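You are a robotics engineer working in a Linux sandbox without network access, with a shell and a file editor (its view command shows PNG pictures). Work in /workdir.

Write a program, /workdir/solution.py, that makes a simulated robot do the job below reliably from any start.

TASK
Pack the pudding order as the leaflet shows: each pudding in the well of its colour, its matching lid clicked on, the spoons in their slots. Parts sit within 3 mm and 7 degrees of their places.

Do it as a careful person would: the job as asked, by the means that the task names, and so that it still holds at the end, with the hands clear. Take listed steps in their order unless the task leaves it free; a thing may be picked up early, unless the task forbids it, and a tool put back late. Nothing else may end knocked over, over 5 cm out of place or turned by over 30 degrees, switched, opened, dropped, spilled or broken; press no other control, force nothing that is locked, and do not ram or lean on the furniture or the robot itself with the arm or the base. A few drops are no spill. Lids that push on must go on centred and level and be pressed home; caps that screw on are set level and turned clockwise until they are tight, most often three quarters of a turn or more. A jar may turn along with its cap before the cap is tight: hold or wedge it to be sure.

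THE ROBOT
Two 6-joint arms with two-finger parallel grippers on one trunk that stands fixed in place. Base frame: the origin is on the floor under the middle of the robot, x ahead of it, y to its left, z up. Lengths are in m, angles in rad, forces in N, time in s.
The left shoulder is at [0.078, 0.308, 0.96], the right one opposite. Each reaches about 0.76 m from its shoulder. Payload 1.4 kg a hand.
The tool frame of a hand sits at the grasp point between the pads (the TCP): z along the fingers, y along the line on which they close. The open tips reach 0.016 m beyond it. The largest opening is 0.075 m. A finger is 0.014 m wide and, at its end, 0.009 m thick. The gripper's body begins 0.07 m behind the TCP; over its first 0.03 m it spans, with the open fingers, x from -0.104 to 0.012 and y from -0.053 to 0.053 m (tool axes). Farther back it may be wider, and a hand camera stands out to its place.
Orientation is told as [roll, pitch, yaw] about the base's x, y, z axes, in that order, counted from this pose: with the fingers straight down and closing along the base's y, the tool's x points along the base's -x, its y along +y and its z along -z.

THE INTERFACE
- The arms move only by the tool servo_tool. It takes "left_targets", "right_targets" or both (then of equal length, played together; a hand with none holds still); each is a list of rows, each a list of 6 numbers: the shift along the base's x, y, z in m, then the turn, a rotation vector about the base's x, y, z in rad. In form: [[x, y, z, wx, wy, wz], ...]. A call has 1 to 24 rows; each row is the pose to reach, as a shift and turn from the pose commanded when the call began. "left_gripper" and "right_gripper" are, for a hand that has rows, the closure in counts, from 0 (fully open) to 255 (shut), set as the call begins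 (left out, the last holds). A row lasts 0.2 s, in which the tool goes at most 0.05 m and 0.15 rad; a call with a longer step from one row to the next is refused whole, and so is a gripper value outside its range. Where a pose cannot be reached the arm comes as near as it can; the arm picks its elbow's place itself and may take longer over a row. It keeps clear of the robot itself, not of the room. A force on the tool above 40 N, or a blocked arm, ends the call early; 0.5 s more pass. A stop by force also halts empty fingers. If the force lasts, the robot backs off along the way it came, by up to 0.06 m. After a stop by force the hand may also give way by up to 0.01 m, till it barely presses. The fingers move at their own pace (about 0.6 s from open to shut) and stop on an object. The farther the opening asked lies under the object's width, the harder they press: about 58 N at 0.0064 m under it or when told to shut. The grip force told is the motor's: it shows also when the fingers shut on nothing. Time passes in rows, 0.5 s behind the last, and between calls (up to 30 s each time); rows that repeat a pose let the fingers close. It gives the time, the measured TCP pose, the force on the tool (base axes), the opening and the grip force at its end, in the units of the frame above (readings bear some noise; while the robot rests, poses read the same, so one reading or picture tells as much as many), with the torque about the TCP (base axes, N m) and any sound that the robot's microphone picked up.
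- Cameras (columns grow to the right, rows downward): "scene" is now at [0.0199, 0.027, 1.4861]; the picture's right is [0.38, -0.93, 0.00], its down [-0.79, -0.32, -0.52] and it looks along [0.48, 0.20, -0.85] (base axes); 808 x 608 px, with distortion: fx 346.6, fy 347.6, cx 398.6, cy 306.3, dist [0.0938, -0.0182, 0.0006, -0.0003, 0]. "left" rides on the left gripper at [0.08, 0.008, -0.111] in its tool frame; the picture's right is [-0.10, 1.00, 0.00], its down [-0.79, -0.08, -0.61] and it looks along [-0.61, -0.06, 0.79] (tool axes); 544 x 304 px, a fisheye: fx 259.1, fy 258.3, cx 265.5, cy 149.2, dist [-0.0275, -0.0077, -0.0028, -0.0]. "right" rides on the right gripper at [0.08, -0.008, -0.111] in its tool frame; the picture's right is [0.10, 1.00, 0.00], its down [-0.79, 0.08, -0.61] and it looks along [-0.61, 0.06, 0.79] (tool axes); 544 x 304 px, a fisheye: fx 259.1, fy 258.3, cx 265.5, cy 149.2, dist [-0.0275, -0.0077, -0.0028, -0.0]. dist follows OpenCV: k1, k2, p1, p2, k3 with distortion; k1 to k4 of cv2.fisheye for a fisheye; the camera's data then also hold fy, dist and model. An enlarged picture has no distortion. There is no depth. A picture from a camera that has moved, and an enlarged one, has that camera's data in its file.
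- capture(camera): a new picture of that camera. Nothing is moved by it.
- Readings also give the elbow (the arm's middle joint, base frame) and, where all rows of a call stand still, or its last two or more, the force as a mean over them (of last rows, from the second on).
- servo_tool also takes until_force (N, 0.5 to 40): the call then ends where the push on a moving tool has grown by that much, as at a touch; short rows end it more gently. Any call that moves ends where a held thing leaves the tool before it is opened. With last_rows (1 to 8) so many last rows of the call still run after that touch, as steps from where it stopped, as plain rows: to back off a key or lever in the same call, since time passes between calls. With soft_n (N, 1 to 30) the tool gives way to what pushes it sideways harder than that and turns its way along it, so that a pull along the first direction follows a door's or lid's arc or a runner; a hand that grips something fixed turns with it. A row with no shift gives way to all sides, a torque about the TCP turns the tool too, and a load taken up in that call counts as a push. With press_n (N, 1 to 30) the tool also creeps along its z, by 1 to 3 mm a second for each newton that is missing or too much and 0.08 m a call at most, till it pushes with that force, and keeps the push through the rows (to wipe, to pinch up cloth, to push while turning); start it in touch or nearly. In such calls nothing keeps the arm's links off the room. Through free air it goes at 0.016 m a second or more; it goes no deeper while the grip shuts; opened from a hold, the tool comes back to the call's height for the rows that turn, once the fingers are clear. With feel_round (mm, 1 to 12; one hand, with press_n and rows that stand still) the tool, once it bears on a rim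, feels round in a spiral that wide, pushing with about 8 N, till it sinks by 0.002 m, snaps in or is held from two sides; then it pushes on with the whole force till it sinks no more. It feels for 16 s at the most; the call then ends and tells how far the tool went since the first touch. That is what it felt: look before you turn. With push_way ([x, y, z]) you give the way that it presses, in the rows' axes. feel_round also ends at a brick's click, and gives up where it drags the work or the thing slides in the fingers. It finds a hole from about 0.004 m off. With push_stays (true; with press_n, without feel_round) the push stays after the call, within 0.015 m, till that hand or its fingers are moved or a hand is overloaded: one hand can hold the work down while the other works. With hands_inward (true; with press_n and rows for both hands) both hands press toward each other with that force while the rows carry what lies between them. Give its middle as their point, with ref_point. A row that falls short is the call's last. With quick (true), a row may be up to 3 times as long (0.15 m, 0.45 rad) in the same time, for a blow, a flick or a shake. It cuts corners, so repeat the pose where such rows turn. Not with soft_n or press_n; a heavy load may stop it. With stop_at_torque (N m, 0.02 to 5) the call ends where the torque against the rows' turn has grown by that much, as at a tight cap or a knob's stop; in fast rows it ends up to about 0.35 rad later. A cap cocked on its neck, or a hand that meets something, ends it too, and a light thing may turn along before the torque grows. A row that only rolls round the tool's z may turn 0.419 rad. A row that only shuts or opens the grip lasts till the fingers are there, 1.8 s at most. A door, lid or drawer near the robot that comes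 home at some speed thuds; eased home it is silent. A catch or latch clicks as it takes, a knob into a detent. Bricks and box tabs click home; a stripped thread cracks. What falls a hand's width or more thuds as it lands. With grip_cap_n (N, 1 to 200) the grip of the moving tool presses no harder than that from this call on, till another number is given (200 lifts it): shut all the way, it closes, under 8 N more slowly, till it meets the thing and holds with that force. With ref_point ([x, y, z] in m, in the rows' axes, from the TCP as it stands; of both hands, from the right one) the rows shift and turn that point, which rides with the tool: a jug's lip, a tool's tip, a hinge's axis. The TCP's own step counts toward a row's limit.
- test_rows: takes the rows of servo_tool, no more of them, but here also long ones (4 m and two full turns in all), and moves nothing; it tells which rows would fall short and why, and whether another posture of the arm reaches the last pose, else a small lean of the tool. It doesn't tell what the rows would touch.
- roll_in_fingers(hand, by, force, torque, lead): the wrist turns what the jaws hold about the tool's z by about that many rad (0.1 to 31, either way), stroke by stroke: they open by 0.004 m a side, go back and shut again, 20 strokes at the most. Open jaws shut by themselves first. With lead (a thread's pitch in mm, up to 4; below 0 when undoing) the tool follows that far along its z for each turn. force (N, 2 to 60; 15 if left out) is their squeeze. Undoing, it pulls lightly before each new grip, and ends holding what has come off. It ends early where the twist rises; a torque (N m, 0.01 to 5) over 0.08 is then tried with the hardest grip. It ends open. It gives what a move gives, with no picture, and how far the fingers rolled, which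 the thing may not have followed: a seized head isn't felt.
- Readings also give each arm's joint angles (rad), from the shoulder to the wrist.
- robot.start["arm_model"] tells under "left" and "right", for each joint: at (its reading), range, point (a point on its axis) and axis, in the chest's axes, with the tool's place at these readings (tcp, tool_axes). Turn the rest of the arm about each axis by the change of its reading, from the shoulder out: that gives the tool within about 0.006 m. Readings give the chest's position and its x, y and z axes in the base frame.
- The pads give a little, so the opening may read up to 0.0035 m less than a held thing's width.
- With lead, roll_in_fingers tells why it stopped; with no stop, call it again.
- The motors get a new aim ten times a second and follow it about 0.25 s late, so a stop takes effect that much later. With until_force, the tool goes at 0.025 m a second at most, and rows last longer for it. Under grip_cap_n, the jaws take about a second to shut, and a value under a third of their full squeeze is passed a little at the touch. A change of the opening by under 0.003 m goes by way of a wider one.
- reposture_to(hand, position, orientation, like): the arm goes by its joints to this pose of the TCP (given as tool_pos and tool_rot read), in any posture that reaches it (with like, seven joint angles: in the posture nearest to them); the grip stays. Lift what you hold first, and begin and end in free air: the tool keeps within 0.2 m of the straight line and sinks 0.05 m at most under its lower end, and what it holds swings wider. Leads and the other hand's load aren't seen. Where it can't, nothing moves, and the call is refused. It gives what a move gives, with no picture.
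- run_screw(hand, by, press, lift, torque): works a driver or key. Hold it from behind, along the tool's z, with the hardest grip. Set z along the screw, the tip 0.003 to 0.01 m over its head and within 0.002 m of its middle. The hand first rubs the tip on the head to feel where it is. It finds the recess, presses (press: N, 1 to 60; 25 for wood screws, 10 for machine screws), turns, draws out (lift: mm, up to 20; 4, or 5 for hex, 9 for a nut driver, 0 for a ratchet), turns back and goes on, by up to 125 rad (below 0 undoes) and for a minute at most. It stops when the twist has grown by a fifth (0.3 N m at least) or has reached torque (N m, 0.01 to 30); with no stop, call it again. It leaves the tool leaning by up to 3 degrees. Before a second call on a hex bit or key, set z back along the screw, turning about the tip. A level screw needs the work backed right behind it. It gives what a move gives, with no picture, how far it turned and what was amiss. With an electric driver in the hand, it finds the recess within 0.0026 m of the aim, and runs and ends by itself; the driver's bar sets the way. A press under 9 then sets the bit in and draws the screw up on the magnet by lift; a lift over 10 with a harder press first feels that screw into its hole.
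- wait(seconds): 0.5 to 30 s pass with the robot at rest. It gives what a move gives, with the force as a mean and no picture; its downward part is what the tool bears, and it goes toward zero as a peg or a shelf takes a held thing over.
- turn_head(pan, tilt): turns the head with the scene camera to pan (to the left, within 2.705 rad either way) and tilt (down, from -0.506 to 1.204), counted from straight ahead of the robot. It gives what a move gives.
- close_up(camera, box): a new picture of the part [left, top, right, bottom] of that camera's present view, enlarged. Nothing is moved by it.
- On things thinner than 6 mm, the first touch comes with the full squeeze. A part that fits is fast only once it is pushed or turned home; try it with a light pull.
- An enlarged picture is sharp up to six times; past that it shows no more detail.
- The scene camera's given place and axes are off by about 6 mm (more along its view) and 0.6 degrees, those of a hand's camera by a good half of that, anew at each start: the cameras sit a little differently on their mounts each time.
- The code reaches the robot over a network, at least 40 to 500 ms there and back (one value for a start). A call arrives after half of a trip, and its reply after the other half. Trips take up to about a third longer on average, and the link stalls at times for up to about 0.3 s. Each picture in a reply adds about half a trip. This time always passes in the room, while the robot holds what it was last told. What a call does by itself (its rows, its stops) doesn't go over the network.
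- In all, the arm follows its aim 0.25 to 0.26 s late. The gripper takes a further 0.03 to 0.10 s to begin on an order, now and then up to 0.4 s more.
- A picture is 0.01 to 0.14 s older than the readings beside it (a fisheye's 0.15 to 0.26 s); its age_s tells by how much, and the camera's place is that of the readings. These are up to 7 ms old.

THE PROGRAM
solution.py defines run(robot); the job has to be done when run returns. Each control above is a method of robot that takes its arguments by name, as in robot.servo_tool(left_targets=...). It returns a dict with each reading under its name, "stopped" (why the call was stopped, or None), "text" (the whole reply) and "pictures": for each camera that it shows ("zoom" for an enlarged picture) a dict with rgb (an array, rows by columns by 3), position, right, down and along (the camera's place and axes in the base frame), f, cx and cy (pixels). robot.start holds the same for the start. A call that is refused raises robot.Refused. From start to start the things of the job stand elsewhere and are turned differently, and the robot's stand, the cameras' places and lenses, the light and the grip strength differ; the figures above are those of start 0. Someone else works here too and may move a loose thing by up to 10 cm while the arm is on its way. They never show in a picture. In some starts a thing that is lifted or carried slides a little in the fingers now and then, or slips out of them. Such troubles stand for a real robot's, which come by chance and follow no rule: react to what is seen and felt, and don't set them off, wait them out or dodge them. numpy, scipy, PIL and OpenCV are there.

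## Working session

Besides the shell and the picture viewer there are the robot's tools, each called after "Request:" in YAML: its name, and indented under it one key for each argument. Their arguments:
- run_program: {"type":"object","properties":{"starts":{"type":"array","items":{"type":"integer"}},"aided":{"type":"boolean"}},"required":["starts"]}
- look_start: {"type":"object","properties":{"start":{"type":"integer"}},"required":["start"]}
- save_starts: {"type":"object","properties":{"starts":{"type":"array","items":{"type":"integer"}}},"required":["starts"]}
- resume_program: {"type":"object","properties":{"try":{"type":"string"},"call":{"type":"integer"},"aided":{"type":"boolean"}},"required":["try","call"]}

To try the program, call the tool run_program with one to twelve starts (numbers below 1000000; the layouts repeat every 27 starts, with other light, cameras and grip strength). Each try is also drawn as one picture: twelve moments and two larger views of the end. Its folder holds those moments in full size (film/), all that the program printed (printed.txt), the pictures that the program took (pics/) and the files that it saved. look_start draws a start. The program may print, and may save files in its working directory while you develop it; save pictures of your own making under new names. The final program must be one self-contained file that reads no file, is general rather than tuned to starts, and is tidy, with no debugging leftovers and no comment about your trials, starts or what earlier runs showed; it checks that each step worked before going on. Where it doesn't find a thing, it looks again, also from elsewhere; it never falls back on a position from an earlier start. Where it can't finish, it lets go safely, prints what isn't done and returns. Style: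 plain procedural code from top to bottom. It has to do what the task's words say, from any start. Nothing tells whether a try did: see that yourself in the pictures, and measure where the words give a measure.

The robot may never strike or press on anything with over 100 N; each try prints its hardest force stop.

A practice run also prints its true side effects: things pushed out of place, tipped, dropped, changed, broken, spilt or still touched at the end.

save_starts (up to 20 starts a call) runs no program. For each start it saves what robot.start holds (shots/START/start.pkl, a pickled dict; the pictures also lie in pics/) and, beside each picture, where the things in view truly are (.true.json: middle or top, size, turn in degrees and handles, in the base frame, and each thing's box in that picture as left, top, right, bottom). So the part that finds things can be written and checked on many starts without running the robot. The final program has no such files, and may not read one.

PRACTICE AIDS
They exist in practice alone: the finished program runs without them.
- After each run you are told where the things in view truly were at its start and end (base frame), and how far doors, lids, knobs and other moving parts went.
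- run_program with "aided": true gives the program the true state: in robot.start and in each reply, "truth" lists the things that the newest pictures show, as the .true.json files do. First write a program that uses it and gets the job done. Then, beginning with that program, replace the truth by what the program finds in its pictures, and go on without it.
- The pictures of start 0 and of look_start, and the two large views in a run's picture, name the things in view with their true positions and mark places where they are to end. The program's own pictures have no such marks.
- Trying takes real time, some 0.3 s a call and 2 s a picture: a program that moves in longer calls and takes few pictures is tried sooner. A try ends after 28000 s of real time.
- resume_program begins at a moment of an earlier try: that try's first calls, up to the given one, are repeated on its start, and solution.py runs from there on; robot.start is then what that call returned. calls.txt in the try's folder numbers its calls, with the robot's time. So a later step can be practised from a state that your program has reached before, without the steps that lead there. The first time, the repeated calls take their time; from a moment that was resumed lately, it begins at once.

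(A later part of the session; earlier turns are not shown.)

```bash
cd /workdir && cat src/40_find.py src/50_plan.py
```

```text
# ---------------------------------------------------------------- finding things

CONFIRMED, CLEAR = 0.6, 0.8


class Setback(Exception):
    """A step did not work out; the job goes on from a fresh look."""


def take_view(robot, world, camera, points):
    view = close_up(robot, world, camera, points)
    if camera == "scene":
        world["poses"]["camera", "scene"] = view["given"] @ world["scene error"]
    else:
        world[camera]["reading"] = view["given"] @ inverse(world[camera]["given mount"])
        refresh(world)
    return view


def carrier_poses(plate):
    return {PLATE: plate, **{("well", flavour): plate @ pose_of([*place, 0]) for flavour, place in WELLS.items()},
            **{("slot", number): plate @ pose_of([*place, 0]) for number, place in enumerate(SLOTS)}}


def board_poses(board):
    return {BOARD: board, **{("stand", number): board @ pose_of([*place, 0]) for number, place in enumerate(STANDS)}}


def packed(world):
    """The parts that sit in the carrier."""
    return [name for name, holder in world["holder"].items() if holder and holder[0] in HOME.values()]


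def carrier_guesses(poses, view):
    """Places where four spots differ from the middle between them as the wells' colours do from the pulp."""
    cell, hub = 0.004, np.mean(list(WELLS.values()), 0)
    points = np.dstack(np.broadcast_arrays(*np.meshgrid(np.arange(0.1, 0.9, cell), np.arange(-0.7, 0.7, cell)), BOARD_Z + FLOOR))
    pixels = project(poses, view, points)
    colours, seen = cv2.GaussianBlur(np.log(colours_at(view, pixels)), (0, 0), 1.2), in_picture(view, pixels)
    guesses = []
    for yaw in np.radians(np.arange(-180, 180, 8)):
        misfit = np.where(seen, 0.0, np.inf)
        for flavour, place in WELLS.items():
            step = np.round(turn(UP * yaw)[:2, :2] @ (place - hub) / cell).astype(int)
            off = np.roll(colours, -step, (1, 0)) - colours - np.subtract(COLOURS["well", flavour], COLOURS[PLATE])
            misfit += ((off - 0.6 * off.mean(2, keepdims=True)) ** 2).sum(2)
        centre = points.reshape(-1, 3)[misfit.argmin()]
        guesses.append((misfit.min(), pose_of([*centre[:2], BOARD_Z]) @ spin(yaw) @ pose_of([*-hub, 0])))
    return [pose for _, pose in sorted(guesses, key=lambda guess: guess[0])[:4]]


def fit_carrier(world, view, guess, span):
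    """Fit the carrier and the scene camera's error to a view; keep them if the picture bears them out."""
    poses = {**carrier_poses(guess), **world["poses"]}
    group = named(poses, *CARRIER) + packed(world)
    poses.update({name: guess @ inverse(poses[PLATE]) @ poses[name] for name in group})
    movers = [on_board_mover(poses, group, 0.03, 0.1), mover([view["camera"]], poses[view["camera"]], 0.007, 0.008)]
    poses, support = fit(poses, [view], group, movers, [(view, group, span)] + [(view, group, 0.015)] * (span > 0.05))
    if backing(support, "scene", group) < 0.7:
        return False
    world["poses"].update(poses)
    world["scene error"] = inverse(view["given"]) @ poses[view["camera"]]
    return True


def find_carrier(robot, world):
    """Find the carrier by its colours or, if it has been moved, around its last place."""
    poses = world["poses"]
    for pan in (None, 0.4, -0.4, 0.0):
        if pan is not None:
            robot.turn_head(pan=pan, tilt=1.0)
        view = take_view(robot, world, "scene", placed(poses["camera", "scene"], [(-0.7, -0.5, 1), (0.7, 0.5, 1)]))
        guesses = [(guess, 0.025) for guess in carrier_guesses(poses, view)]
        guesses += [(poses[PLATE] @ spin(yaw), 0.11) for yaw in (0, 0.2, -0.2, 0.4, -0.4) if PLATE in poses]
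        if any(fit_carrier(world, view, *guess) for guess in guesses):
            view = take_view(robot, world, "scene", ball(middle(poses, PLATE), 0.16))
            if fit_carrier(world, view, poses[PLATE], 0.01):
                return poses.update(board_poses(poses.get(BOARD, poses[PLATE])))
    raise Setback("the carrier is not found")


def hues(colours):
    red, green, blue = np.moveaxis(np.asarray(colours), -1, 0)
    return np.stack([red - green, (red + green) / 2 - blue, 0.13 * (red + green + blue)], -1)


def board_grid(poses, cell):
    """A grid of points on the board, and which of them lie clear of the carrier."""
    xs, ys = np.meshgrid(np.arange(*BOARD_X, cell), np.arange(*BOARD_Y, cell))
    points = placed(poses[BOARD], np.dstack([xs, ys, 0 * xs]))
    return points, distance_to("plate", seen_from(poses[PLATE], points) + UP * FLOOR) > 0


def has_flavour(poses, view, points, flavour):
    """At which points of a grid the view shows a flavour's colour, judged against the colour of the board."""
    grid, bare = board_grid(poses, 0.008)
    pixels = project(poses, view, grid)
    board = np.log(colours_at(view, pixels))[bare & in_picture(view, pixels)]
    if len(board) < 50:
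        return np.zeros(points.shape[:2], bool)
    white, pixels = np.median(board[board.sum(1) >= np.median(board.sum(1))], 0), project(poses, view, points)
    hue, samples = hues(np.log(colours_at(view, pixels)) - white), named(COLOURS, "cup", "lid")
    likeness = unit(hue) @ unit(hues([COLOURS[name] for name in samples])).T
    return ((np.array([name[1] for name in samples])[likeness.argmax(2)] == flavour)
            & (likeness.max(2) > 0.85) & (length(hue) > 0.22) & in_picture(view, pixels))


def coloured_spots(poses, view, name):
    """The middles of the largest patches of a part's colour over the board that no known thing accounts for."""
    cell, height = 0.002, 0.7 * HEIGHT[name[0]]
    points, mask = board_grid(poses, cell)
    points += height * UP
    mask &= has_flavour(poses, view, points, name[1])
    rays = points[mask] - poses[view["camera"]][:3, 3]
    mask[mask] = unobstructed(poses, view, points[mask] - rays * height / rays[:, 2:])
    mask = cv2.morphologyEx(np.pad(mask, 2).astype(np.uint8), cv2.MORPH_CLOSE, np.ones((3, 3)))
    depth, spots = cv2.distanceTransform(mask, cv2.DIST_L2, 3)[2:-2, 2:-2] * cell, []
    while depth.max() > 0.007 and len(spots) < 8:
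        spots.append(points.reshape(-1, 3)[depth.argmax()])
        depth[length(points - spots[-1]) < 0.045] = 0
    return spots


def colour_is_right(poses, view, name):
    """Whether most of what shows of a cup's or lid's top has the colour of its flavour."""
    points = placed(poses[name], [(x, y, 0.92 * HEIGHT[name[0]]) for radius in (0.008, 0.016) for x, y in outline(radius, count=16)])
    points = points[in_picture(view, project(poses, view, points)) & unobstructed(poses, view, points, name)]
    return len(points) > 3 and has_flavour(poses, view, points[None], name[1]).mean() > 0.5


def likely_sites(world, view, name):
    """Where a missing part may be: on a spot of its colour, or in a free holder that takes it."""
    poses, (kind, label) = world["poses"], name
    holders = {"spoon": named(poses, "stand", "slot"), "cup": named(poses, "well")}
    return ([site_on_board(spot) for spot in (coloured_spots(poses, view, name) if kind != "spoon" else ())]
            + [site_in(poses, holder) for holder in holders.get(kind, {("cup", label)} & world["done"])
               if holder not in world["holder"].values()])


def seek(world, views, name):
    """Try a missing part at each likely site, and note it at the one that the views bear out best."""
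    poses, best = world["poses"], 0.7
    for view, site in [(view, site) for view in views for site in likely_sites(world, view, name)]:
        tried, loose = {**poses, name: site["pose"]}, not site["holder"]
        movers = [on_board_mover(tried, [name], 0.03) if loose else part_mover(tried, name, site["holder"], True),
                  mover([view["camera"]], poses[view["camera"]], 0.003 if loose else 0.001, 1e-4)]
        tried, support = fit(tried, [view], [name], movers, [(view, [name], 0.03)] * loose)
        share = backing(support, view["camera"][1], [name])
        if share > best and (name[0] == "spoon" or colour_is_right(tried, view, name)):
            best, poses[name], world["holder"][name] = share, tried[name], site["holder"]
        if best > 0.9:
            break


def part_mover(poses, name, holder, may_sit_high=False):
    """A mover for a part or stand that may be a little off its known pose."""
    if holder is None:
        return on_board_mover(poses, [name], 0.001 if name[0] == "stand" else 0.004)
    if holder[0] == "hand":
        return mover([name], poses[holder], (0.004, 0.002, 0.004), (0.015, 0.06, 0.015))
    return mover([name], poses[name], (0.001, 0.001, 0.003 if may_sit_high else 0.0005), 0.02)


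def part_movers(world, names, target=None):
    return [part_mover(world["poses"], name, world["holder"].get(name), name == target) for name in named(names, "stand", *PARTS)]


def adopt(world, poses, support, cameras, names):
    """Keep the fitted poses of the things that a camera confirmed, and tell which these are."""
    confirmed = [name for name in names if max(backing(support, camera, [name]) for camera in cameras) > CONFIRMED]
    world["poses"].update({name: poses[name] for name in confirmed})
    return confirmed


def survey(robot, world):
    """Check the whole board with the scene camera, and seek what is plainly gone. Gives the parts that are seen."""
    poses, camera = world["poses"], ("camera", "scene")
    halves = [[(x, y, z) for x in BOARD_X for y in (end, -0.1 * end) for z in (0, 0.06)] for end in BOARD_Y]
    for _ in range(3):
        if BOARD in poses:
            views = [take_view(robot, world, "scene", placed(poses[BOARD], half)) for half in halves]
            names, group = named(poses, *CARRIER, "stand", *PARTS), named(poses, *CARRIER) + packed(world)
            movers = [mover([camera], poses[camera], 0.003, 0.004), on_board_mover(poses, group, 0.002, 0.01)]
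            fitted, support = fit(poses, views, names, movers + part_movers(world, names))
            if backing(support, "scene", group) > 0.7:
                break
        find_carrier(robot, world)
    else:
        raise Setback("the carrier is not seen clearly")
    poses.update({name: fitted[name] for name in [camera, *group]})
    world["scene error"] = inverse(views[0]["given"]) @ poses[camera]
    seen = adopt(world, fitted, support, ["scene"], named(names, "stand", *PARTS))
    for name in named(names, *PARTS):
        if support["scene", name][0] > 30 and backing(support, "scene", [name]) < (0.35 if name in world["done"] else 0.5):
            forget(world, name)
    missing = [name for name in ORDER if name not in poses]
    for name in sorted(missing, key=lambda part: part[0]) * 2:
        if name not in poses:
            seek(world, views, name)
    return seen + [name for name in missing if name in poses]


def calibrate_mount(robot, world, arm):
    """Find where the hand's camera truly sits from the outline of the open fingertips."""
    poses, hand, tips = world["poses"], world[arm], fingers(arm)
    view = take_view(robot, world, arm, np.vstack([ball(poses[name][:3, 3], 0.03) for name in tips]))
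    near = {name: poses[name] for name in [view["camera"], *tips]}
    near, support = fit(near, [view], tips, [mover([view["camera"]], near[view["camera"]], 0.004, 0.005)], [(view, tips, 0.014)])
    if min(backing(support, arm, [name]) for name in tips) > 0.7:
        hand["mount"] = inverse(poses["hand", arm]) @ near[view["camera"]]
        refresh(world)


def in_sight(poses, arm, name):
    """Whether more than a sliver of a thing is in the hand camera's free line of sight."""
    return unobstructed(poses, {"camera": ("camera", arm)}, placed(poses[name], edges_of(name)[:, 0]), name).mean() > 0.3


def look(robot, world, arm, points, target=None):
    """Fit the hand, what it holds and the things around these points. Gives the things that were confirmed."""
    hand, held, poses = world[arm], [world[arm]["holds"]] * bool(world[arm]["holds"]), world["poses"]
    around = [name for name in named(poses, *CARRIER, "stand", *PARTS)
              if name not in held and length(middle(poses, name) - np.mean(points, 0)) < 0.25]
    others = [name for name in around if name != target]
    riding = [("hand", arm), ("camera", arm), *fingers(arm), *held]
    # The hand's camera sees a spoon edge on, and little of the board when the hand is nearly level.
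    with_scene = named([target, *held] if target else held, "spoon") or poses["hand", arm][2, 2] > -0.65
    best = (-np.inf,)
    for shift, tilt in np.outer((1, 3), doubt(world, arm)):
        span = min(0.05, 2 * (shift + 0.2 * tilt))
        views = [take_view(robot, world, arm, np.vstack([ball(point, span) for point in points]))]
        if with_scene:
            views.append(take_view(robot, world, "scene", ball(np.mean(points, 0), 0.09)))
        sweeps = [(view, around, reach) for view, reach in zip(views, (span, 0.005))] + [(view, held, 0.012) for view in views]
        if target in named(around, *PARTS) and world["holder"][target] is None:
            sweeps.append((views[0], [target], 0.012))
        for count in sorted({0, len(views), len(sweeps)}, reverse=True):
            movers = [mover(riding, poses["hand", arm], shift, tilt), mover([("camera", "scene")], poses["camera", "scene"], 0.002, 0.003)]
            fitted, support = fit(poses, views, around + held, movers + part_movers(world, around + held, target), sweeps[:count])
            best = max(best, (sum(found - 0.5 * sought for sought, found in support.values()), fitted, support), key=lambda one: one[0])
            if min(backing(support, arm, group) for group in (around, held or around, [target] if target else around)) > CLEAR:
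                break
        _, fitted, support = best
        if max(backing(support, arm, others), backing(support, arm, around)) > CONFIRMED:
            learn_error(world, arm, fitted["hand", arm])
            confirmed = adopt(world, fitted, support, [arm, "scene"], around + held)
            if hand["holds"] in confirmed:
                hand["grip"] = inverse(fitted["hand", arm]) @ fitted[hand["holds"]]
            refresh(world)
            return confirmed
    return []


# ---------------------------------------------------------------- reach and clearance

def strain(world, arm, tools):
    """0 for poses well within the arm's range, rising to 1 at its limits and above 1 beyond them."""
    posture = arm_posture(arm, reading_for(world, arm, tools))
    slack = np.minimum(posture["joints"] - JOINT_LOW, JOINT_HIGH - posture["joints"]).min(1)
    return np.maximum(0, np.maximum(1 - (posture["spare"] + 0.002) / 0.03, 1 - slack / 0.2))


def hand_spheres(opening):
    """The hand as spheres in the tool frame: x, y, z, radius, and 1 for those that may skim the board."""
    plate = [(-0.005, 0.016), (-0.013, 0.008), (-0.021, 0), (-0.029, -0.008), (-0.037, -0.016), (-0.045, -0.025),
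             (-0.056, -0.033), (-0.067, -0.04), (-0.085, -0.046), (-0.104, -0.052), (-0.008, -0.002),
             (-0.014, -0.017), (-0.027, -0.032)] + [(0.006, z) for z in (0.016, 0.004, -0.01, -0.025, -0.04, -0.056)]
    spheres = [(x, side * (opening / 2 + thickness), z, 0, z > -0.012)
               for x, z in plate for side in (1, -1) for thickness in (0, max(0.009, 0.007 - 0.36 * z))]
    spheres += [(x, y, -0.076, 0.015, 0) for x in (-0.09, -0.06, -0.03, -0.003) for y in (-0.04, 0, 0.04)]
    spheres += [(-0.044, 0, z, radius, 0) for z, radius in ((-0.115, 0.034), (-0.16, 0.036), (-0.21, 0.05), (-0.24, 0.05))]
    spheres += [(x, 0, -0.111, 0.012, 0) for x in (0.025, 0.05)] + [(0.078, y, -0.111, 0.016, 0) for y in (0.008, -0.008)]
    return np.array(spheres)


def part_spheres(kind, grip):
    if kind == "spoon":
        spheres = [(0, 0, z, 0.005, 0) for z in np.arange(0.005, 0.07, 0.012)] + [(0, 0, 0.081, 0.012, 0)]
    else:
        rings = [(0.016, 0.007), (0.019, 0.03), (0.021, 0.054)] if kind == "cup" else [(0.024, 0.007)]
        spheres = [(x, y, z, 0.007, 0) for radius, z in rings for x, y in outline(radius, count=12)]
    spheres = np.array(spheres)
    return np.c_[placed(grip, spheres[:, :3]), spheres[:, 3:]]


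def clearance(poses, tools, spheres, without=()):
    """For each tool pose, the least gap between these spheres and the room, counted up to 0.05."""
    points = tools[:, None, :3, 3] + spheres[:, :3] @ tools[:, :3, :3].transpose(0, 2, 1)
    height = points[..., 2] - BOARD_Z
    gaps = np.where((spheres[:, 4] > 0) & (height > 0), 0.05, height)
    if BOARD in poses:
        back = seen_from(poses[BOARD], points)[..., 0]
        gaps = np.min([gaps, LEAFLET_X + 0.3 * height - back, np.maximum(SHELF_X - back, SHELF_Z - points[..., 2])], 0)
    for name in named(poses, "deck", "base", *CARRIER, "stand", *PARTS):
        near = length(points - middle(poses, name)) < {"deck": np.inf, "base": 0.2, "plate": 0.2}.get(name[0], 0.11)
        if name not in without and near.any():
            gaps[near] = np.minimum(gaps[near], distance_to(name[0], seen_from(poses[name], points[near])))
    return np.minimum((gaps - spheres[:, 3]).min(1), 0.05)


# ---------------------------------------------------------------- grasps
# A station is how one arm, with one grasp, works at a site.

PICK_MARGIN, PUT_MARGIN = 0.011, 0.006
REGRASP_COST = 6


@functools.cache
def grasps(kind):
    """Ways to hold a part: the tool's pose in the part's frame, the width held, a cost and the squeeze."""
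    choices = []

    def add(point, yaw, degrees, width, cost, force=LIGHT_GRIP):
        tool = pose_of(point, tool_axes(yaw, np.radians(degrees)))
        choices.append({"tool": tool, "width": width, "cost": cost, "force": force})

    if kind == "cup":
        for degrees in (-30, -15, 0, 12, 22, 32, 42, 50, 58, 65):
            add([0, 0, 0.048 + 0.004 * (degrees > 45)], 0, degrees, 0.053, ((degrees - 15) / 30) ** 2, FULL_GRIP)
        for short, degrees in itertools.product((0.007, 0.013, 0.018, 0.022), (60, 65, 69, 72)):
            width = 2 * np.sqrt(0.0265 ** 2 - max(0, short - 0.016) ** 2)
            add([-short, 0, 0.054 + 0.016 * np.cos(np.radians(degrees))], 0, degrees, width, 2 + 0.01 * (1000 * short) ** 2)
    if kind == "lid":
        for degrees in (-25, -18, -10, 0, 10, 18, 25, 32, 40, 50):
            corner = tool_axes(0, np.radians(degrees)) @ [0.006 if degrees >= 0 else -0.005, 0, 0.016]
            ahead = np.copysign(0.0055 * (1 - abs(degrees) / 50), degrees)
            add(np.array([-ahead, 0, 0.003]) - corner, 0, degrees, 0.06, ((degrees - 10) / 25) ** 2, FULL_GRIP)
    if kind == "spoon":
        for degrees in (-20, -10, 0, 10, 20, 30, 40, 50, 58, 65, 71, 77):
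            short = 0.007 + 0.005 * (degrees > 70)
            point = np.array([0, 0, 0.079]) - tool_axes(np.pi / 2, np.radians(degrees)) @ [-0.001, 0, short]
            add(point, np.pi / 2, degrees, 0.003, ((degrees - 10) / 35) ** 2)
        # Holding the bowl by its edges gains reach, the more so askew; but then a firm squeeze would twist the spoon.
        for degrees, skew in [*itertools.product((45, 60, 70), (0, -0.15, 0.15)), *itertools.product([78], np.linspace(-0.4, 0.4, 9))]:
            point = [0, 0, 0.08] - tool_axes(skew, np.radians(degrees)) @ UP * 0.009
            add(point, skew, degrees, 0.022, 10 + 100 * skew ** 2, LIGHT_GRIP - 28 * abs(skew))
    return choices


def opening_for(grasp, margin):
    return min(FULL_OPENING, grasp["width"] + 2 * margin)


def depth_in(holder):
    """How far a part must rise to come free of its holder."""
    return {"stand": 0.028, "slot": 0.028, "well": 0.024, "cup": 0.007}[holder[0]] if holder else 0.0


def stations(world, poses, name, site, margin):
    """The best station at a site for each arm and grasp, among the turns that the part's symmetry allows."""
    kind, found = name[0], []
    without = [name, site["holder"], ("well", name[1]) if site["holder"] else None]
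    for arm in ARMS:
        if kind == "spoon":
            spins = [0, np.pi]
        else:
            outward = (site["pose"][:3, 3] - ARM_BASE[arm]) @ site["pose"][:3, :3]
            spins = np.arctan2(outward[1], outward[0]) + np.radians(np.arange(-180, 180, 15))
        frames = np.array([site["pose"] @ spin(angle) for angle in spins])
        for grasp in grasps(kind):
            spheres = hand_spheres(opening_for(grasp, margin))

            def rate(tools, shifts):
                tried = np.concatenate([shifted(tools, shift) for shift in shifts])
                load = strain(world, arm, tried).reshape(len(shifts), -1).max(0)
                gap = np.zeros(len(tools))
                if (load < 1).any():
                    gaps = clearance(poses, tried[np.tile(load < 1, len(shifts))], spheres, without)
                    gap[load < 1] = gaps.reshape(len(shifts), -1).min(0)
                costs = 5 * load ** 3 + 200 * np.maximum(0, load - 0.75) ** 2 + 8 * np.maximum(0, 1 - gap / 0.016) ** 2
                return np.where(gap > 0.001, costs, np.inf)

            tools = frames @ grasp["tool"]
            joints = arm_posture(arm, tools)["joints"]
            costs = rate(tools, [0 * UP, (depth_in(site["holder"]) + 0.012) * UP])
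            costs += 0.15 * joints[:, 5] ** 2 + 0.5 * joints[:, 4] ** 2
            best = {"cost": np.inf}
            for number in np.argsort(costs)[:4]:
                if costs[number] < best["cost"]:
                    back = -tools[number, :3, 2]
                    ways = np.array([UP, unit(UP + back), back])
                    extra = 0.5 * rate(tools[[number] * 3], [0.02 * ways, 0.045 * ways]) + (0, 0.05, 0.1)
                    if costs[number] + extra.min() < best["cost"]:
                        best = {"cost": costs[number] + extra.min(), "arm": arm, "grasp": grasp, "site": site,
                                "turn": spin(spins[number]), "way": ways[extra.argmin()]}
            best["cost"] += 0.5 * world["failed"].count((name, arm, id(grasp)))
            found.append(best)
    return found


def best_transfer(name, picks, puts):
    """The cheapest arm and grasp that serve at both sites."""
    costs = [pick["cost"] + put["cost"] + grasp["cost"] for pick, put, grasp in zip(picks, puts, grasps(name[0]) * 2)]
    number = int(np.argmin(costs))
    return {"cost": costs[number], "name": name, "pick": picks[number], "put": puts[number]}


def site_of(world, name):
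    return {"pose": world["poses"][name], "holder": world["holder"][name]}


def next_spoon(world, spoons, slots):
    """The spoon and slot that come first in the cheapest order of filling these slots."""
    def scene(waiting, filled):
        poses = {name: pose for name, pose in world["poses"].items() if name not in spoons or name in waiting}
        return {**poses, **{("spoon", slot): site_in(poses, slot)["pose"] for slot in filled}}

    @functools.cache
    def picks(spoon, waiting):
        return stations(world, scene(waiting, ()), spoon, site_of(world, spoon), PICK_MARGIN)

    @functools.cache
    def puts(slot, filled):
        return stations(world, scene((), filled), ("spoon", None), site_in(world["poses"], slot), PUT_MARGIN)

    @functools.cache
    def cheapest(waiting, free):
        options = [(0.0, None, None)] * (not waiting or not free)
        for spoon, slot in itertools.product(waiting, free):
            beside = tuple(other for other in waiting if length(middle(world["poses"], other) - middle(world["poses"], spoon)) < 0.2)
            first = best_transfer(spoon, picks(spoon, beside), puts(slot, tuple(other for other in slots if other not in free)))
            rest = cheapest(tuple(other for other in waiting if other != spoon), tuple(other for other in free if other != slot))
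            options.append((min(first["cost"], 100 + len(waiting)) + rest[0], spoon, slot))
        return min(options, key=lambda option: option[0])

    return cheapest(tuple(spoons), tuple(slots))[1:]


def spare_sites(world, name):
    """Places to set a part down on the way: empty stands for a spoon, else the roomiest spots on the board."""
    poses = world["poses"]
    if name[0] == "spoon":
        return [site_in(poses, stand) for stand in named(poses, "stand") if stand not in world["holder"].values()]
    xs, ys = (np.arange(low + 0.045, high - 0.045, 0.01) for low, high in (BOARD_X, BOARD_Y))
    spots = placed(poses[BOARD], [(x, y, 0.005) for x in xs for y in ys])
    room = np.min([distance_to(other[0], seen_from(poses[other], spots))
                   for other in named(poses, "deck", "plate", "stand", *PARTS)], 0)
    sites = []
    while room.max() > 0.045 and len(sites) < 10:
        sites.append(site_on_board(spots[room.argmax()]))
        room[length(spots - spots[room.argmax()]) < 0.07] = 0
    return sites


def plan_transfer(world, name, holder):
    """The next transfer that brings a part to this holder. It may only take the part to a spare site from which
    another grasp or the other arm does better, or take a loose part out of the way."""
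    poses = world["poses"]

    def picks(part, scene):
        return stations(world, scene, part, site_of(world, part), PICK_MARGIN)

    def picking_cost(scene):
        return min(pick["cost"] + grasp["cost"] for pick, grasp in zip(picks(name, scene), grasps(name[0]) * 2))

    own, puts = picks(name, poses), stations(world, poses, name, site_in(poses, holder), PUT_MARGIN)
    best = best_transfer(name, own, puts)
    for site in spare_sites(world, name) if best["cost"] > REGRASP_COST else ():
        there = stations(world, poses, name, site, PICK_MARGIN)
        first = best_transfer(name, own, there)
        first["cost"] += REGRASP_COST + best_transfer(name, there, puts)["cost"]
        best = min(best, first, key=lambda plan: plan["cost"])
    for other in named(poses, "cup", "lid") if best["cost"] > REGRASP_COST else ():
        if other == name or world["holder"][other] or length(middle(poses, other) - middle(poses, name)) > 0.25:
            continue
        bar = picking_cost(poses) - REGRASP_COST
        if picking_cost({key: pose for key, pose in poses.items() if key != other}) < bar:
            aside, options = picks(other, poses), []
            for site in spare_sites(world, other):
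                first = best_transfer(other, aside, stations(world, poses, other, site, PICK_MARGIN))
                options.append({**first, "cost": first["cost"] + picking_cost({**poses, other: site["pose"]})})
            return min((plan for plan in options if plan["cost"] < bar), key=lambda plan: plan["cost"], default=best)
    return best
```

```bash
cd /workdir && cat src/60_move.py
```

```text
# ---------------------------------------------------------------- moving

def servo(robot, world, arm, rows, opening=None, **options):
    hand = world[arm]
    if opening is not None:
        options[arm + "_gripper"] = int(round(255 * (1 - opening / FULL_OPENING)))
    reply = robot.servo_tool(**{arm + "_targets": np.asarray(rows).tolist()}, **options)
    take_readings(world, reply)
    if "snap" in (reply.get("heard") or ""):
        world["snapped"].add(hand["holds"])
    if reply["stopped"]:
        raise Setback(f"the {arm} arm was stopped: {reply['stopped']}")
    if hand["holds"] and hand["opening"] < 0.5 * hand["held width"] - 0.0003:
        raise Setback("it has slipped in the fingers")


def between(arm, start, end, shares):
    """Tool poses on a line that is straight, but for a bend round the arm's own base. The yaw goes round the way
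    that the wrist allows, and apart from the tilt."""
    def yaw(tool):
        outward = tool[:3, 3] - ARM_BASE[arm]
        azimuth = np.arctan2(outward[1], outward[0])
        return azimuth + wrapped(heading(tool) - azimuth)

    shares, swing = np.asarray(shares)[:, None], yaw(end) - yaw(start)
    twist = twist_between(start, nudged(end, np.r_[0, 0, 0, -swing * UP]))
    tools = nudged(nudged(np.tile(start, (len(shares), 1, 1)), shares * twist), shares * np.r_[0, 0, 0, swing * UP])
    tools = np.concatenate([tools, [start, end]])
    away = (tools[:, :3, 3] - ARM_BASE[arm]) * (1, 1, 0)
    room = length(away) + np.minimum(0, 0.07 + (tools[:, :3, :3] @ CAMERA_IN_TOOL * unit(away)).sum(1))
    return shifted(tools, unit(away) * np.maximum(0, min(0.19, *room[-2:]) - room)[:, None])[:-2]


def path_through(world, arm, corners, speed):
    """Poses, a row apart, on straight lines through these corners. The path slows down at each corner and
    bends toward the shoulder where the arm would be stretched."""
    path = [world["poses"]["hand", arm]]
    for corner in corners:
        dense = between(arm, path[-1], corner, np.linspace(0, 1, 9))
        steps = np.array([twist_between(*pair) for pair in zip(dense, dense[1:])])
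        count = int(np.ceil(10 * max(length(steps[:, :3]).max() / (0.2 * speed), length(steps[:, 3:]).max() / 0.14)))
        ramp = np.minimum(np.arange(1, count + 2), np.arange(count + 1, 0, -1)).clip(max=max(1, count / 5))
        path += [path[-1]] * (len(path) > 1) + list(between(arm, path[-1], corner, np.cumsum(ramp) / ramp.sum()))
    path = np.array(path)
    spare = arm_posture(arm, reading_for(world, arm, path))["spare"]
    from_ends = np.maximum(0, length(path[:, None, :3, 3] - path[[0, -1], :3, 3]) - 0.03)
    missing = (np.maximum(spare[[0, -1]], -0.001) + 0.3 * from_ends).min(1).clip(max=0.015) - spare
    path[1:] = shifted(path, 1.1 * np.maximum(0, missing)[:, None] * unit((ARM_BASE[arm] - path[:, :3, 3]) * (1, 1, 0)))[1:]
    return path


def glide(robot, world, arm, corners, opening=None, speed=0.22):
    """Go through these poses. Tells whether the arm kept up."""
    path = reading_for(world, arm, path_through(world, arm, corners, speed))
    readings = [path[0]]
    for start, end in zip(path, path[1:]):
        step = twist_between(start, end)
        count = 1 + int(max(length(step[:3]) / 0.049, length(step[3:]) / 0.148))
        readings += [nudged(start, step * (part + 1) / count) for part in range(count)]
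    for first in range(0, len(readings) - 1, 21):
        rows = [twist_between(readings[first], row) for row in readings[first + 1:first + 22]]
        servo(robot, world, arm, rows, None if first else opening)
        behind = twist_between(world[arm]["reading"], readings[first + len(rows)])
        if length(behind[:3]) > 0.03 or length(behind[3:]) > 0.15:
            return False
    return True


def route(world, arm, goal, opening):
    """Corners of a way to a pose: up, across as low as is safe, and down."""
    poses, hand = world["poses"], world[arm]
    start, spheres = poses["hand", arm], hand_spheres(opening)
    if hand["holds"]:
        spheres = np.vstack([spheres, part_spheres(hand["holds"][0], hand["grip"])])
    best = (np.inf, [goal])
    for level in np.arange(min(start[2, 3], goal[2, 3]), BOARD_Z + 0.28, 0.012):
        if level < best[0]:
            corners = [shifted(end, UP * (level - end[2, 3])) for end in (start, goal) if level > end[2, 3] + 0.005] + [goal]
            path = path_through(world, arm, corners, 0.07)
            gaps = clearance(poses, path, spheres, [hand["holds"]])
            aside = length(path[:, None, :2, 3] - path[[0, -1], :2, 3])
            wanted = np.where(path[:, 2, 3] > level - 0.006, 0.024, (gaps[[0, -1]] + 0.3 * aside).min(1).clip(max=0.024))
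            cost = level + 20 * max(0, (wanted - gaps).max()) + 0.2 * max(0, strain(world, arm, path).max() - 0.9)
            best = min(best, (cost, corners), key=lambda option: option[0])
    return best[1]


def travel(robot, world, arm, goal, opening=None):
    for _ in range(3):
        if glide(robot, world, arm, route(world, arm, goal, max(world[arm]["opening"], opening or 0)), opening):
            return
    raise Setback(f"the {arm} arm does not get there")


def park(robot, world, arm):
    """Fold the arm away to its side, out of the other's way and of the scene camera's sight."""
    azimuth = np.radians(75) * np.sign(ARM_BASE[arm][1])
    spot = pose_of(ARM_BASE[arm] + turn(UP * azimuth) @ [0.205, 0, -0.015], tool_axes(azimuth, 0.07))
    above = (world["poses"]["hand", arm] - spot)[:3, 3]
    if length(above) > 0.05:
        if above[2] > 0.015:
            glide(robot, world, arm, [shifted(world["poses"]["hand", arm], -above[2] * UP)])
        travel(robot, world, arm, spot)


def home_in(robot, world, arm, goal, within, point=(0, 0, 0)):
    """Correct the soft arm until a point of the tool frame is that near its place for the goal pose."""
    for rounds_left in range(5, -1, -1):
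        tool = world["poses"]["hand", arm]
        off, twist = placed(goal, point) - placed(tool, point), twist_between(tool, goal)
        if not rounds_left or (length(off / within) < 1 and length(twist[3:]) < 0.025):
            return off
        twist[3:] *= 0.6
        twist[:3] = 0.8 * off - np.cross(twist[3:], tool[:3, :3] @ point)
        twist /= max(1, length(twist[:3]) / 0.01, length(twist[3:]) / 0.1)
        servo(robot, world, arm, [twist, twist])


def push_down(robot, world, arm, distance, sideways=(0, 0)):
    """Aim that far down, slowly. Gives how far the tool stays behind its aim, which is what it presses with."""
    before, count = world[arm]["reading"][2, 3], int(np.ceil(abs(distance) / 0.006))
    servo(robot, world, arm, np.outer(np.arange(1, count + 1) / count, [*sideways, -distance, 0, 0, 0]))
    return distance - (before - world[arm]["reading"][2, 3])
```

```bash
cd /workdir && cat src/70_job.py
```

```text
# ---------------------------------------------------------------- picking and placing

def corners_of(pose, kind):
    half = 0.012 if kind == "spoon" else 0.03
    return placed(pose, [(x, y, z) for x in (-half, half) for y in (-half, half) for z in (0, HEIGHT[kind])])


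def release(robot, world, station):
    """Open the fingers a little and draw the hand back."""
    arm = station["arm"]
    world[arm]["holds"] = None
    servo(robot, world, arm, [np.zeros(6)], opening_for(station["grasp"], PUT_MARGIN), grip_cap_n=FULL_GRIP)
    glide(robot, world, arm, [shifted(world["poses"]["hand", arm], station["way"] * 0.05)], speed=0.1)


def pick(robot, world, name, station):
    """Check the part from close by, move in and close the fingers on it."""
    arm, grasp, hand, poses = station["arm"], station["grasp"], world[station["arm"]], world["poses"]
    planned, standoff = poses[name], 0.06 if name[0] == "lid" else 0.045

    def tool(distance):
        return shifted(poses[name] @ station["turn"] @ grasp["tool"], station["way"] * distance)

    expected = strain(world, arm, tool(0)[None])[0]
    travel(robot, world, arm, tool(standoff), opening_for(grasp, PICK_MARGIN))
    for _ in range(3):
        if name not in look(robot, world, arm, corners_of(poses[name], name[0]), name):
            forget(world, name)
            raise Setback("it is not where it was seen")
        if length(poses[name][:3, 3] - planned[:3, 3]) > 0.012:
            raise Setback("it has been moved")
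        if strain(world, arm, tool(0)[None])[0] > min(1.0, max(0.75, expected + 0.15)):
            raise Setback("it is a farther stretch than it seemed")
        off = twist_between(poses["hand", arm], tool(standoff))
        if length(np.cross(off[:3], station["way"])) < 0.01 and length(off[3:]) < 0.04:
            break
        glide(robot, world, arm, [tool(standoff)])

    # A stretched arm moves by fits and starts, so it goes in a few corrected steps.
    steps = (0.035, 0.024, 0.012) if strain(world, arm, tool(0)[None])[0] > 0.4 else ()
    glide(robot, world, arm, [tool(0.035)] + [tool(0.002)] * (not steps), speed=0.08)
    for distance in steps:
        home_in(robot, world, arm, tool(distance), 0.004)
    if length(home_in(robot, world, arm, tool(0), 0.0025) / (0.005, 0.005, 0.007)) > 1:
        raise Setback("the fingers do not get to it")
    grip = inverse(poses["hand", arm]) @ poses[name] @ station["turn"]
    servo(robot, world, arm, [np.zeros(6)], 0.0, grip_cap_n=grasp["force"])
    if hand["opening"] < EMPTY_OPENING or abs(hand["opening"] - grasp["width"]) > 0.006:
        raise Setback("the fingers did not close on it")
    grip[1, 3] -= placed(grip, grasp["tool"][:3, 3])[1]
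    hand.update({"holds": name, "grip": grip, "held width": hand["opening"]})
    world["holder"][name] = ("hand", arm)
    world["snapped"].discard(name)


def lift(robot, world, station):
    """Draw the held part straight up from its site, in corrected steps as long as it could jam."""
    arm, poses, site = station["arm"], world["poses"], station["site"]
    name, depth = world[arm]["holds"], depth_in(site["holder"])
    start, resting = poses["hand", arm], site["pose"][2, 3]
    for _ in range(8):
        height = poses[name][2, 3] - resting
        if height > depth + 0.008:
            return
        goal = height + 0.02 if height < depth - 0.015 else depth + 0.022
        goal += poses["hand", arm][2, 3] - height - start[2, 3]
        glide(robot, world, arm, [shifted(start, UP * goal)], speed=0.08)
    raise Setback("it does not come free")


def press_home(robot, world, arm, name, seat):
    """Lower the held part onto its seat, press lightly and ease off again. Tells whether it got there. A spoon
    that catches would turn in the fingers and wedge, so it is hardly pressed; once half in, it drops by itself."""
    must_snap = name[0] == "lid" and seat[2, 3] > BOARD_Z + LID_SEAT
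    limit, enough = (0.011, 0.014) if name[0] == "spoon" else (0.04 if must_snap else 0.025, 0.007)
    pressing = 0.0
    for _ in range(10):
        off = seat[:3, 3] - world["poses"][name][:3, 3]
        arrived = name in world["snapped"] if must_snap else off[2] > -0.003 and pressing > 0.004
        if arrived or pressing > limit - 0.004:
            break
        distance = np.clip(0.01 - off[2], 0.004, limit - max(0, pressing))
        pressing += push_down(robot, world, arm, distance, 0.5 * off[:2].clip(-0.002, 0.002) * (off[2] > -0.02 or pressing > 0.003))
    if pressing > 0.004:
        push_down(robot, world, arm, -pressing)
    return name in world["snapped"] if must_snap else world["poses"][name][2, 3] - seat[2, 3] < enough


def put(robot, world, name, station):
    """Carry the held part over a site, line it up by sight, press it in and let go."""
    arm, hand, poses, holder = station["arm"], world[station["arm"]], world["poses"], station["site"]["holder"]
    mouth, within = depth_in(holder), {"spoon": 0.001, "cup": 0.002, "lid": 0.001}[name[0]] if holder else 0.005
    # A tilted hand gives way forward when it meets something, so a spoon is aimed a little short.
    short = pose_of([0, -0.0018 * station["grasp"]["tool"][1, 2] * (name[0] == "spoon"), 0])

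    def seat(height=0.0):
        return shifted((site_in(poses, holder) if holder else station["site"])["pose"] @ station["turn"], UP * height)

    def tool(height):
        return seat(mouth + height) @ short @ inverse(hand["grip"])

    travel(robot, world, arm, tool(0.022))
    for attempt in range(10 if name[0] == "spoon" else 5):
        points = np.vstack([corners_of(poses[name], name[0]), ball(seat()[:3, 3], 0.04), ball(seat(-0.03)[:3, 3], 0.04)])
        hidden = not holder or not in_sight(poses, arm, holder)
        seen = look(robot, world, arm, np.vstack([points, ball(seat()[:3, 3], 0.08 * hidden)]), holder)
        off = twist_between(poses[name], seat(mouth) @ short)
        if name not in seen or not (hidden or holder in seen) or length(off[:2]) > 0.012 or length(off[3:]) > 0.06:
            glide(robot, world, arm, [tool(0.022 + 0.015 * (name not in seen) * (attempt % 2 == 0))], speed=0.1)
            continue
        if off[2] < -0.012 or length(off[:2] @ seat()[:2, :2] / (0.0014, 0.002)) > 1:
            if off[2] < -0.012:
                glide(robot, world, arm, [tool(0.008)], speed=0.06)
            home_in(robot, world, arm, tool(0.005), (within, within, 0.005), hand["grip"][:3, 3])
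            if name[0] == "spoon":
                continue
        if press_home(robot, world, arm, name, seat()):
            poses[name], world["holder"][name] = seat(), holder
            return release(robot, world, station)
        lift(robot, world, {**station, "site": {"pose": seat(0.004), "holder": holder}})
    raise Setback("it does not go into its place" if name in seen else "it is not seen in the hand")


def still_held(robot, world, arm):
    """Whether the hand still has its part. The pads may close all the way on a spoon, so that takes a look."""
    hand, name = world[arm], world[arm]["holds"]
    if name:
        take_readings(world, robot.wait(seconds=1))
        hand["held width"] = hand["opening"]
        if hand["opening"] < EMPTY_OPENING and name not in look(robot, world, arm, corners_of(world["poses"][name], name[0])):
            hand["holds"] = None
            forget(world, name)
    return bool(hand["holds"])


def set_down(robot, world, arm):
    """Lower the held part until it rests on whatever is below."""
    name, pressing = world[arm]["holds"], 0.0
    while pressing < 0.018 and world["poses"][name][2, 3] > BOARD_Z - 0.02:
        pressing += push_down(robot, world, arm, 0.012)
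    push_down(robot, world, arm, -pressing)


def carry(robot, world, name, source, target):
    """Bring the held part to its target. If it will not go in, it is taken back to where it came from."""
    for station in (target, target, source):
        try:
            lift(robot, world, source)
            put(robot, world, name, station)
        except Setback:
            if not still_held(robot, world, source["arm"]):
                raise
        else:
            if station is target:
                return
            raise Setback("it does not go into its place")
    set_down(robot, world, source["arm"])
    raise Setback("it goes neither into its place nor back")


def transfer(robot, world, plan):
    """Move a part as planned. Whatever happens, the hand ends up empty."""
    name, arm = plan["name"], plan["pick"]["arm"]
    try:
        pick(robot, world, name, plan["pick"])
        carry(robot, world, name, plan["pick"], plan["put"])
    except (Setback, robot.Refused):
        world["failed"].append((name, arm, id(plan["pick"]["grasp"])))
        if world[arm]["holds"]:
            forget(world, name)
        release(robot, world, plan["pick"])
        raise


# ---------------------------------------------------------------- the job

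MOST_FAILURES = 5


def hover(robot, world, arm, place):
    """Bring the open hand to where its camera looks down at a place. Tells whether the arm has such a pose."""
    outward = unit((place - ARM_BASE[arm]) * (1, 1, 0))
    tools = np.array([pose_of(place + 0.17 * UP - (0.17 * np.tan(tilt + 0.38) - 0.035) * outward,
                              tool_axes(np.arctan2(outward[1], outward[0]), tilt)) for tilt in np.arange(-0.3, 0.8, 0.1)])
    usable = (strain(world, arm, tools) < 0.3) & (clearance(world["poses"], tools, hand_spheres(FULL_OPENING)) > 0.025)
    if usable.any():
        travel(robot, world, arm, tools[usable][0], FULL_OPENING)
    return usable.any()


def calibrate(robot, world, arm, name):
    """Before a hand's first job, measure how its camera sits and how far off it reads, at the carrier or the part."""
    for place in (middle(world["poses"], PLATE), world["poses"][name][:3, 3]):
        if hover(robot, world, arm, place):
            calibrate_mount(robot, world, arm)
            if look(robot, world, arm, ball(place, 0.11)):
                world[arm]["calibrated"] = True
                return
    raise Setback(f"the {arm} hand does not find its bearings")


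def search_by_hand(robot, world, wanted):
    """Look over the board with the hands' cameras for parts that the scene camera does not show."""
    poses = world["poses"]
    places = [placed(poses[BOARD], (x, y, 0)) for y in (-0.22, 0.22, 0.0) for x in (-0.08, 0.055, 0.19)]
    for place in places:
        if all(name in poses for name in wanted):
            return
        arm, other = sorted(ARMS, key=lambda side: length(place - ARM_BASE[side]))
        park(robot, world, other)
        if hover(robot, world, arm, place):
            look(robot, world, arm, ball(place, 0.14))
            view = take_view(robot, world, arm, ball(place, 0.17))
            for name in sorted(set(wanted) - set(poses), key=lambda part: part[0]):
                seek(world, [view], name)


def note_done(world, seen):
    """Count those of these parts as done that sit in their places as they should."""
    poses = world["poses"]
    for name in named(seen, *PARTS):
        holder = world["holder"].get(name)
        if holder == ("cup", name[1]) and name in world["snapped"]:
            world["done"].add(name)
        elif holder and (holder[0] == "slot" or holder == ("well", name[1])):
            off = middle(poses, name) - middle({name: site_in(poses, holder)["pose"]}, name)
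            if length(off) < 0.003 and lean(poses[name]) < np.radians(6):
                world["done"].add(name)


def take_stock(robot, world, failures):
    """Clear the view and find all parts. Gives those that can be packed next, in the leaflet's order."""
    def clear_view():
        for arm in ARMS:
            park(robot, world, arm)

    clear_view()
    note_done(world, survey(robot, world))
    missing = [name for name in ORDER if name not in world["poses"] and failures[name] < MOST_FAILURES]
    if missing:
        search_by_hand(robot, world, missing)
        failures.update(name for name in missing if name not in world["poses"])
        clear_view()
    return [name for name in ORDER if name not in world["done"] and failures[name] < MOST_FAILURES
            and (name[0] != "lid" or ("cup", name[1]) in world["done"])]


def next_step(world, waiting):
    """The part to pack next, and its holder. The spoons are alike, so any of them may go into any slot."""
    name = waiting[0]
    spoons = [spoon for spoon in named(waiting, "spoon") if spoon in world["poses"]]
    if not spoons:
        return name, (HOME[name[0]], name[1])
    for spoon in spoons:
        if world["holder"][spoon] in named(world["poses"], "slot"):
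            return spoon, world["holder"][spoon]
    return next_spoon(world, spoons, [slot for slot in named(world["poses"], "slot") if slot not in world["holder"].values()])


def pack(robot, world, name, holder):
    """Make the next move toward putting a part into its holder, and check the result."""
    if name not in world["poses"]:
        raise Setback("it is not found")
    plan = plan_transfer(world, name, holder)
    if plan["cost"] == np.inf:
        raise Setback("it is out of reach")
    if not world[plan["pick"]["arm"]]["calibrated"]:
        return calibrate(robot, world, plan["pick"]["arm"], plan["name"])
    transfer(robot, world, plan)
    if plan["put"]["site"]["holder"] == holder:
        note_done(world, look(robot, world, plan["put"]["arm"], corners_of(world["poses"][name], name[0]), name))
        if name not in world["done"]:
            raise Setback("it is not seen to sit right")


def run(robot):
    world, failures = new_world(robot.start), collections.Counter()
    for _ in range(60):
        name = ("the", "survey")
        try:
            waiting = take_stock(robot, world, failures)
            if not waiting:
                break
            name, holder = next_step(world, waiting)
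            pack(robot, world, name, holder)
        except (Setback, robot.Refused) as setback:
            print(*name, "-", setback)
            failures[name] += 1
            if failures["the", "survey"] >= MOST_FAILURES:
                break
    left = [f"{kind} {label}" for kind, label in ORDER if (kind, label) not in world["done"]]
    print("Not packed: " + ", ".join(left) if left else "The order is packed.")
```

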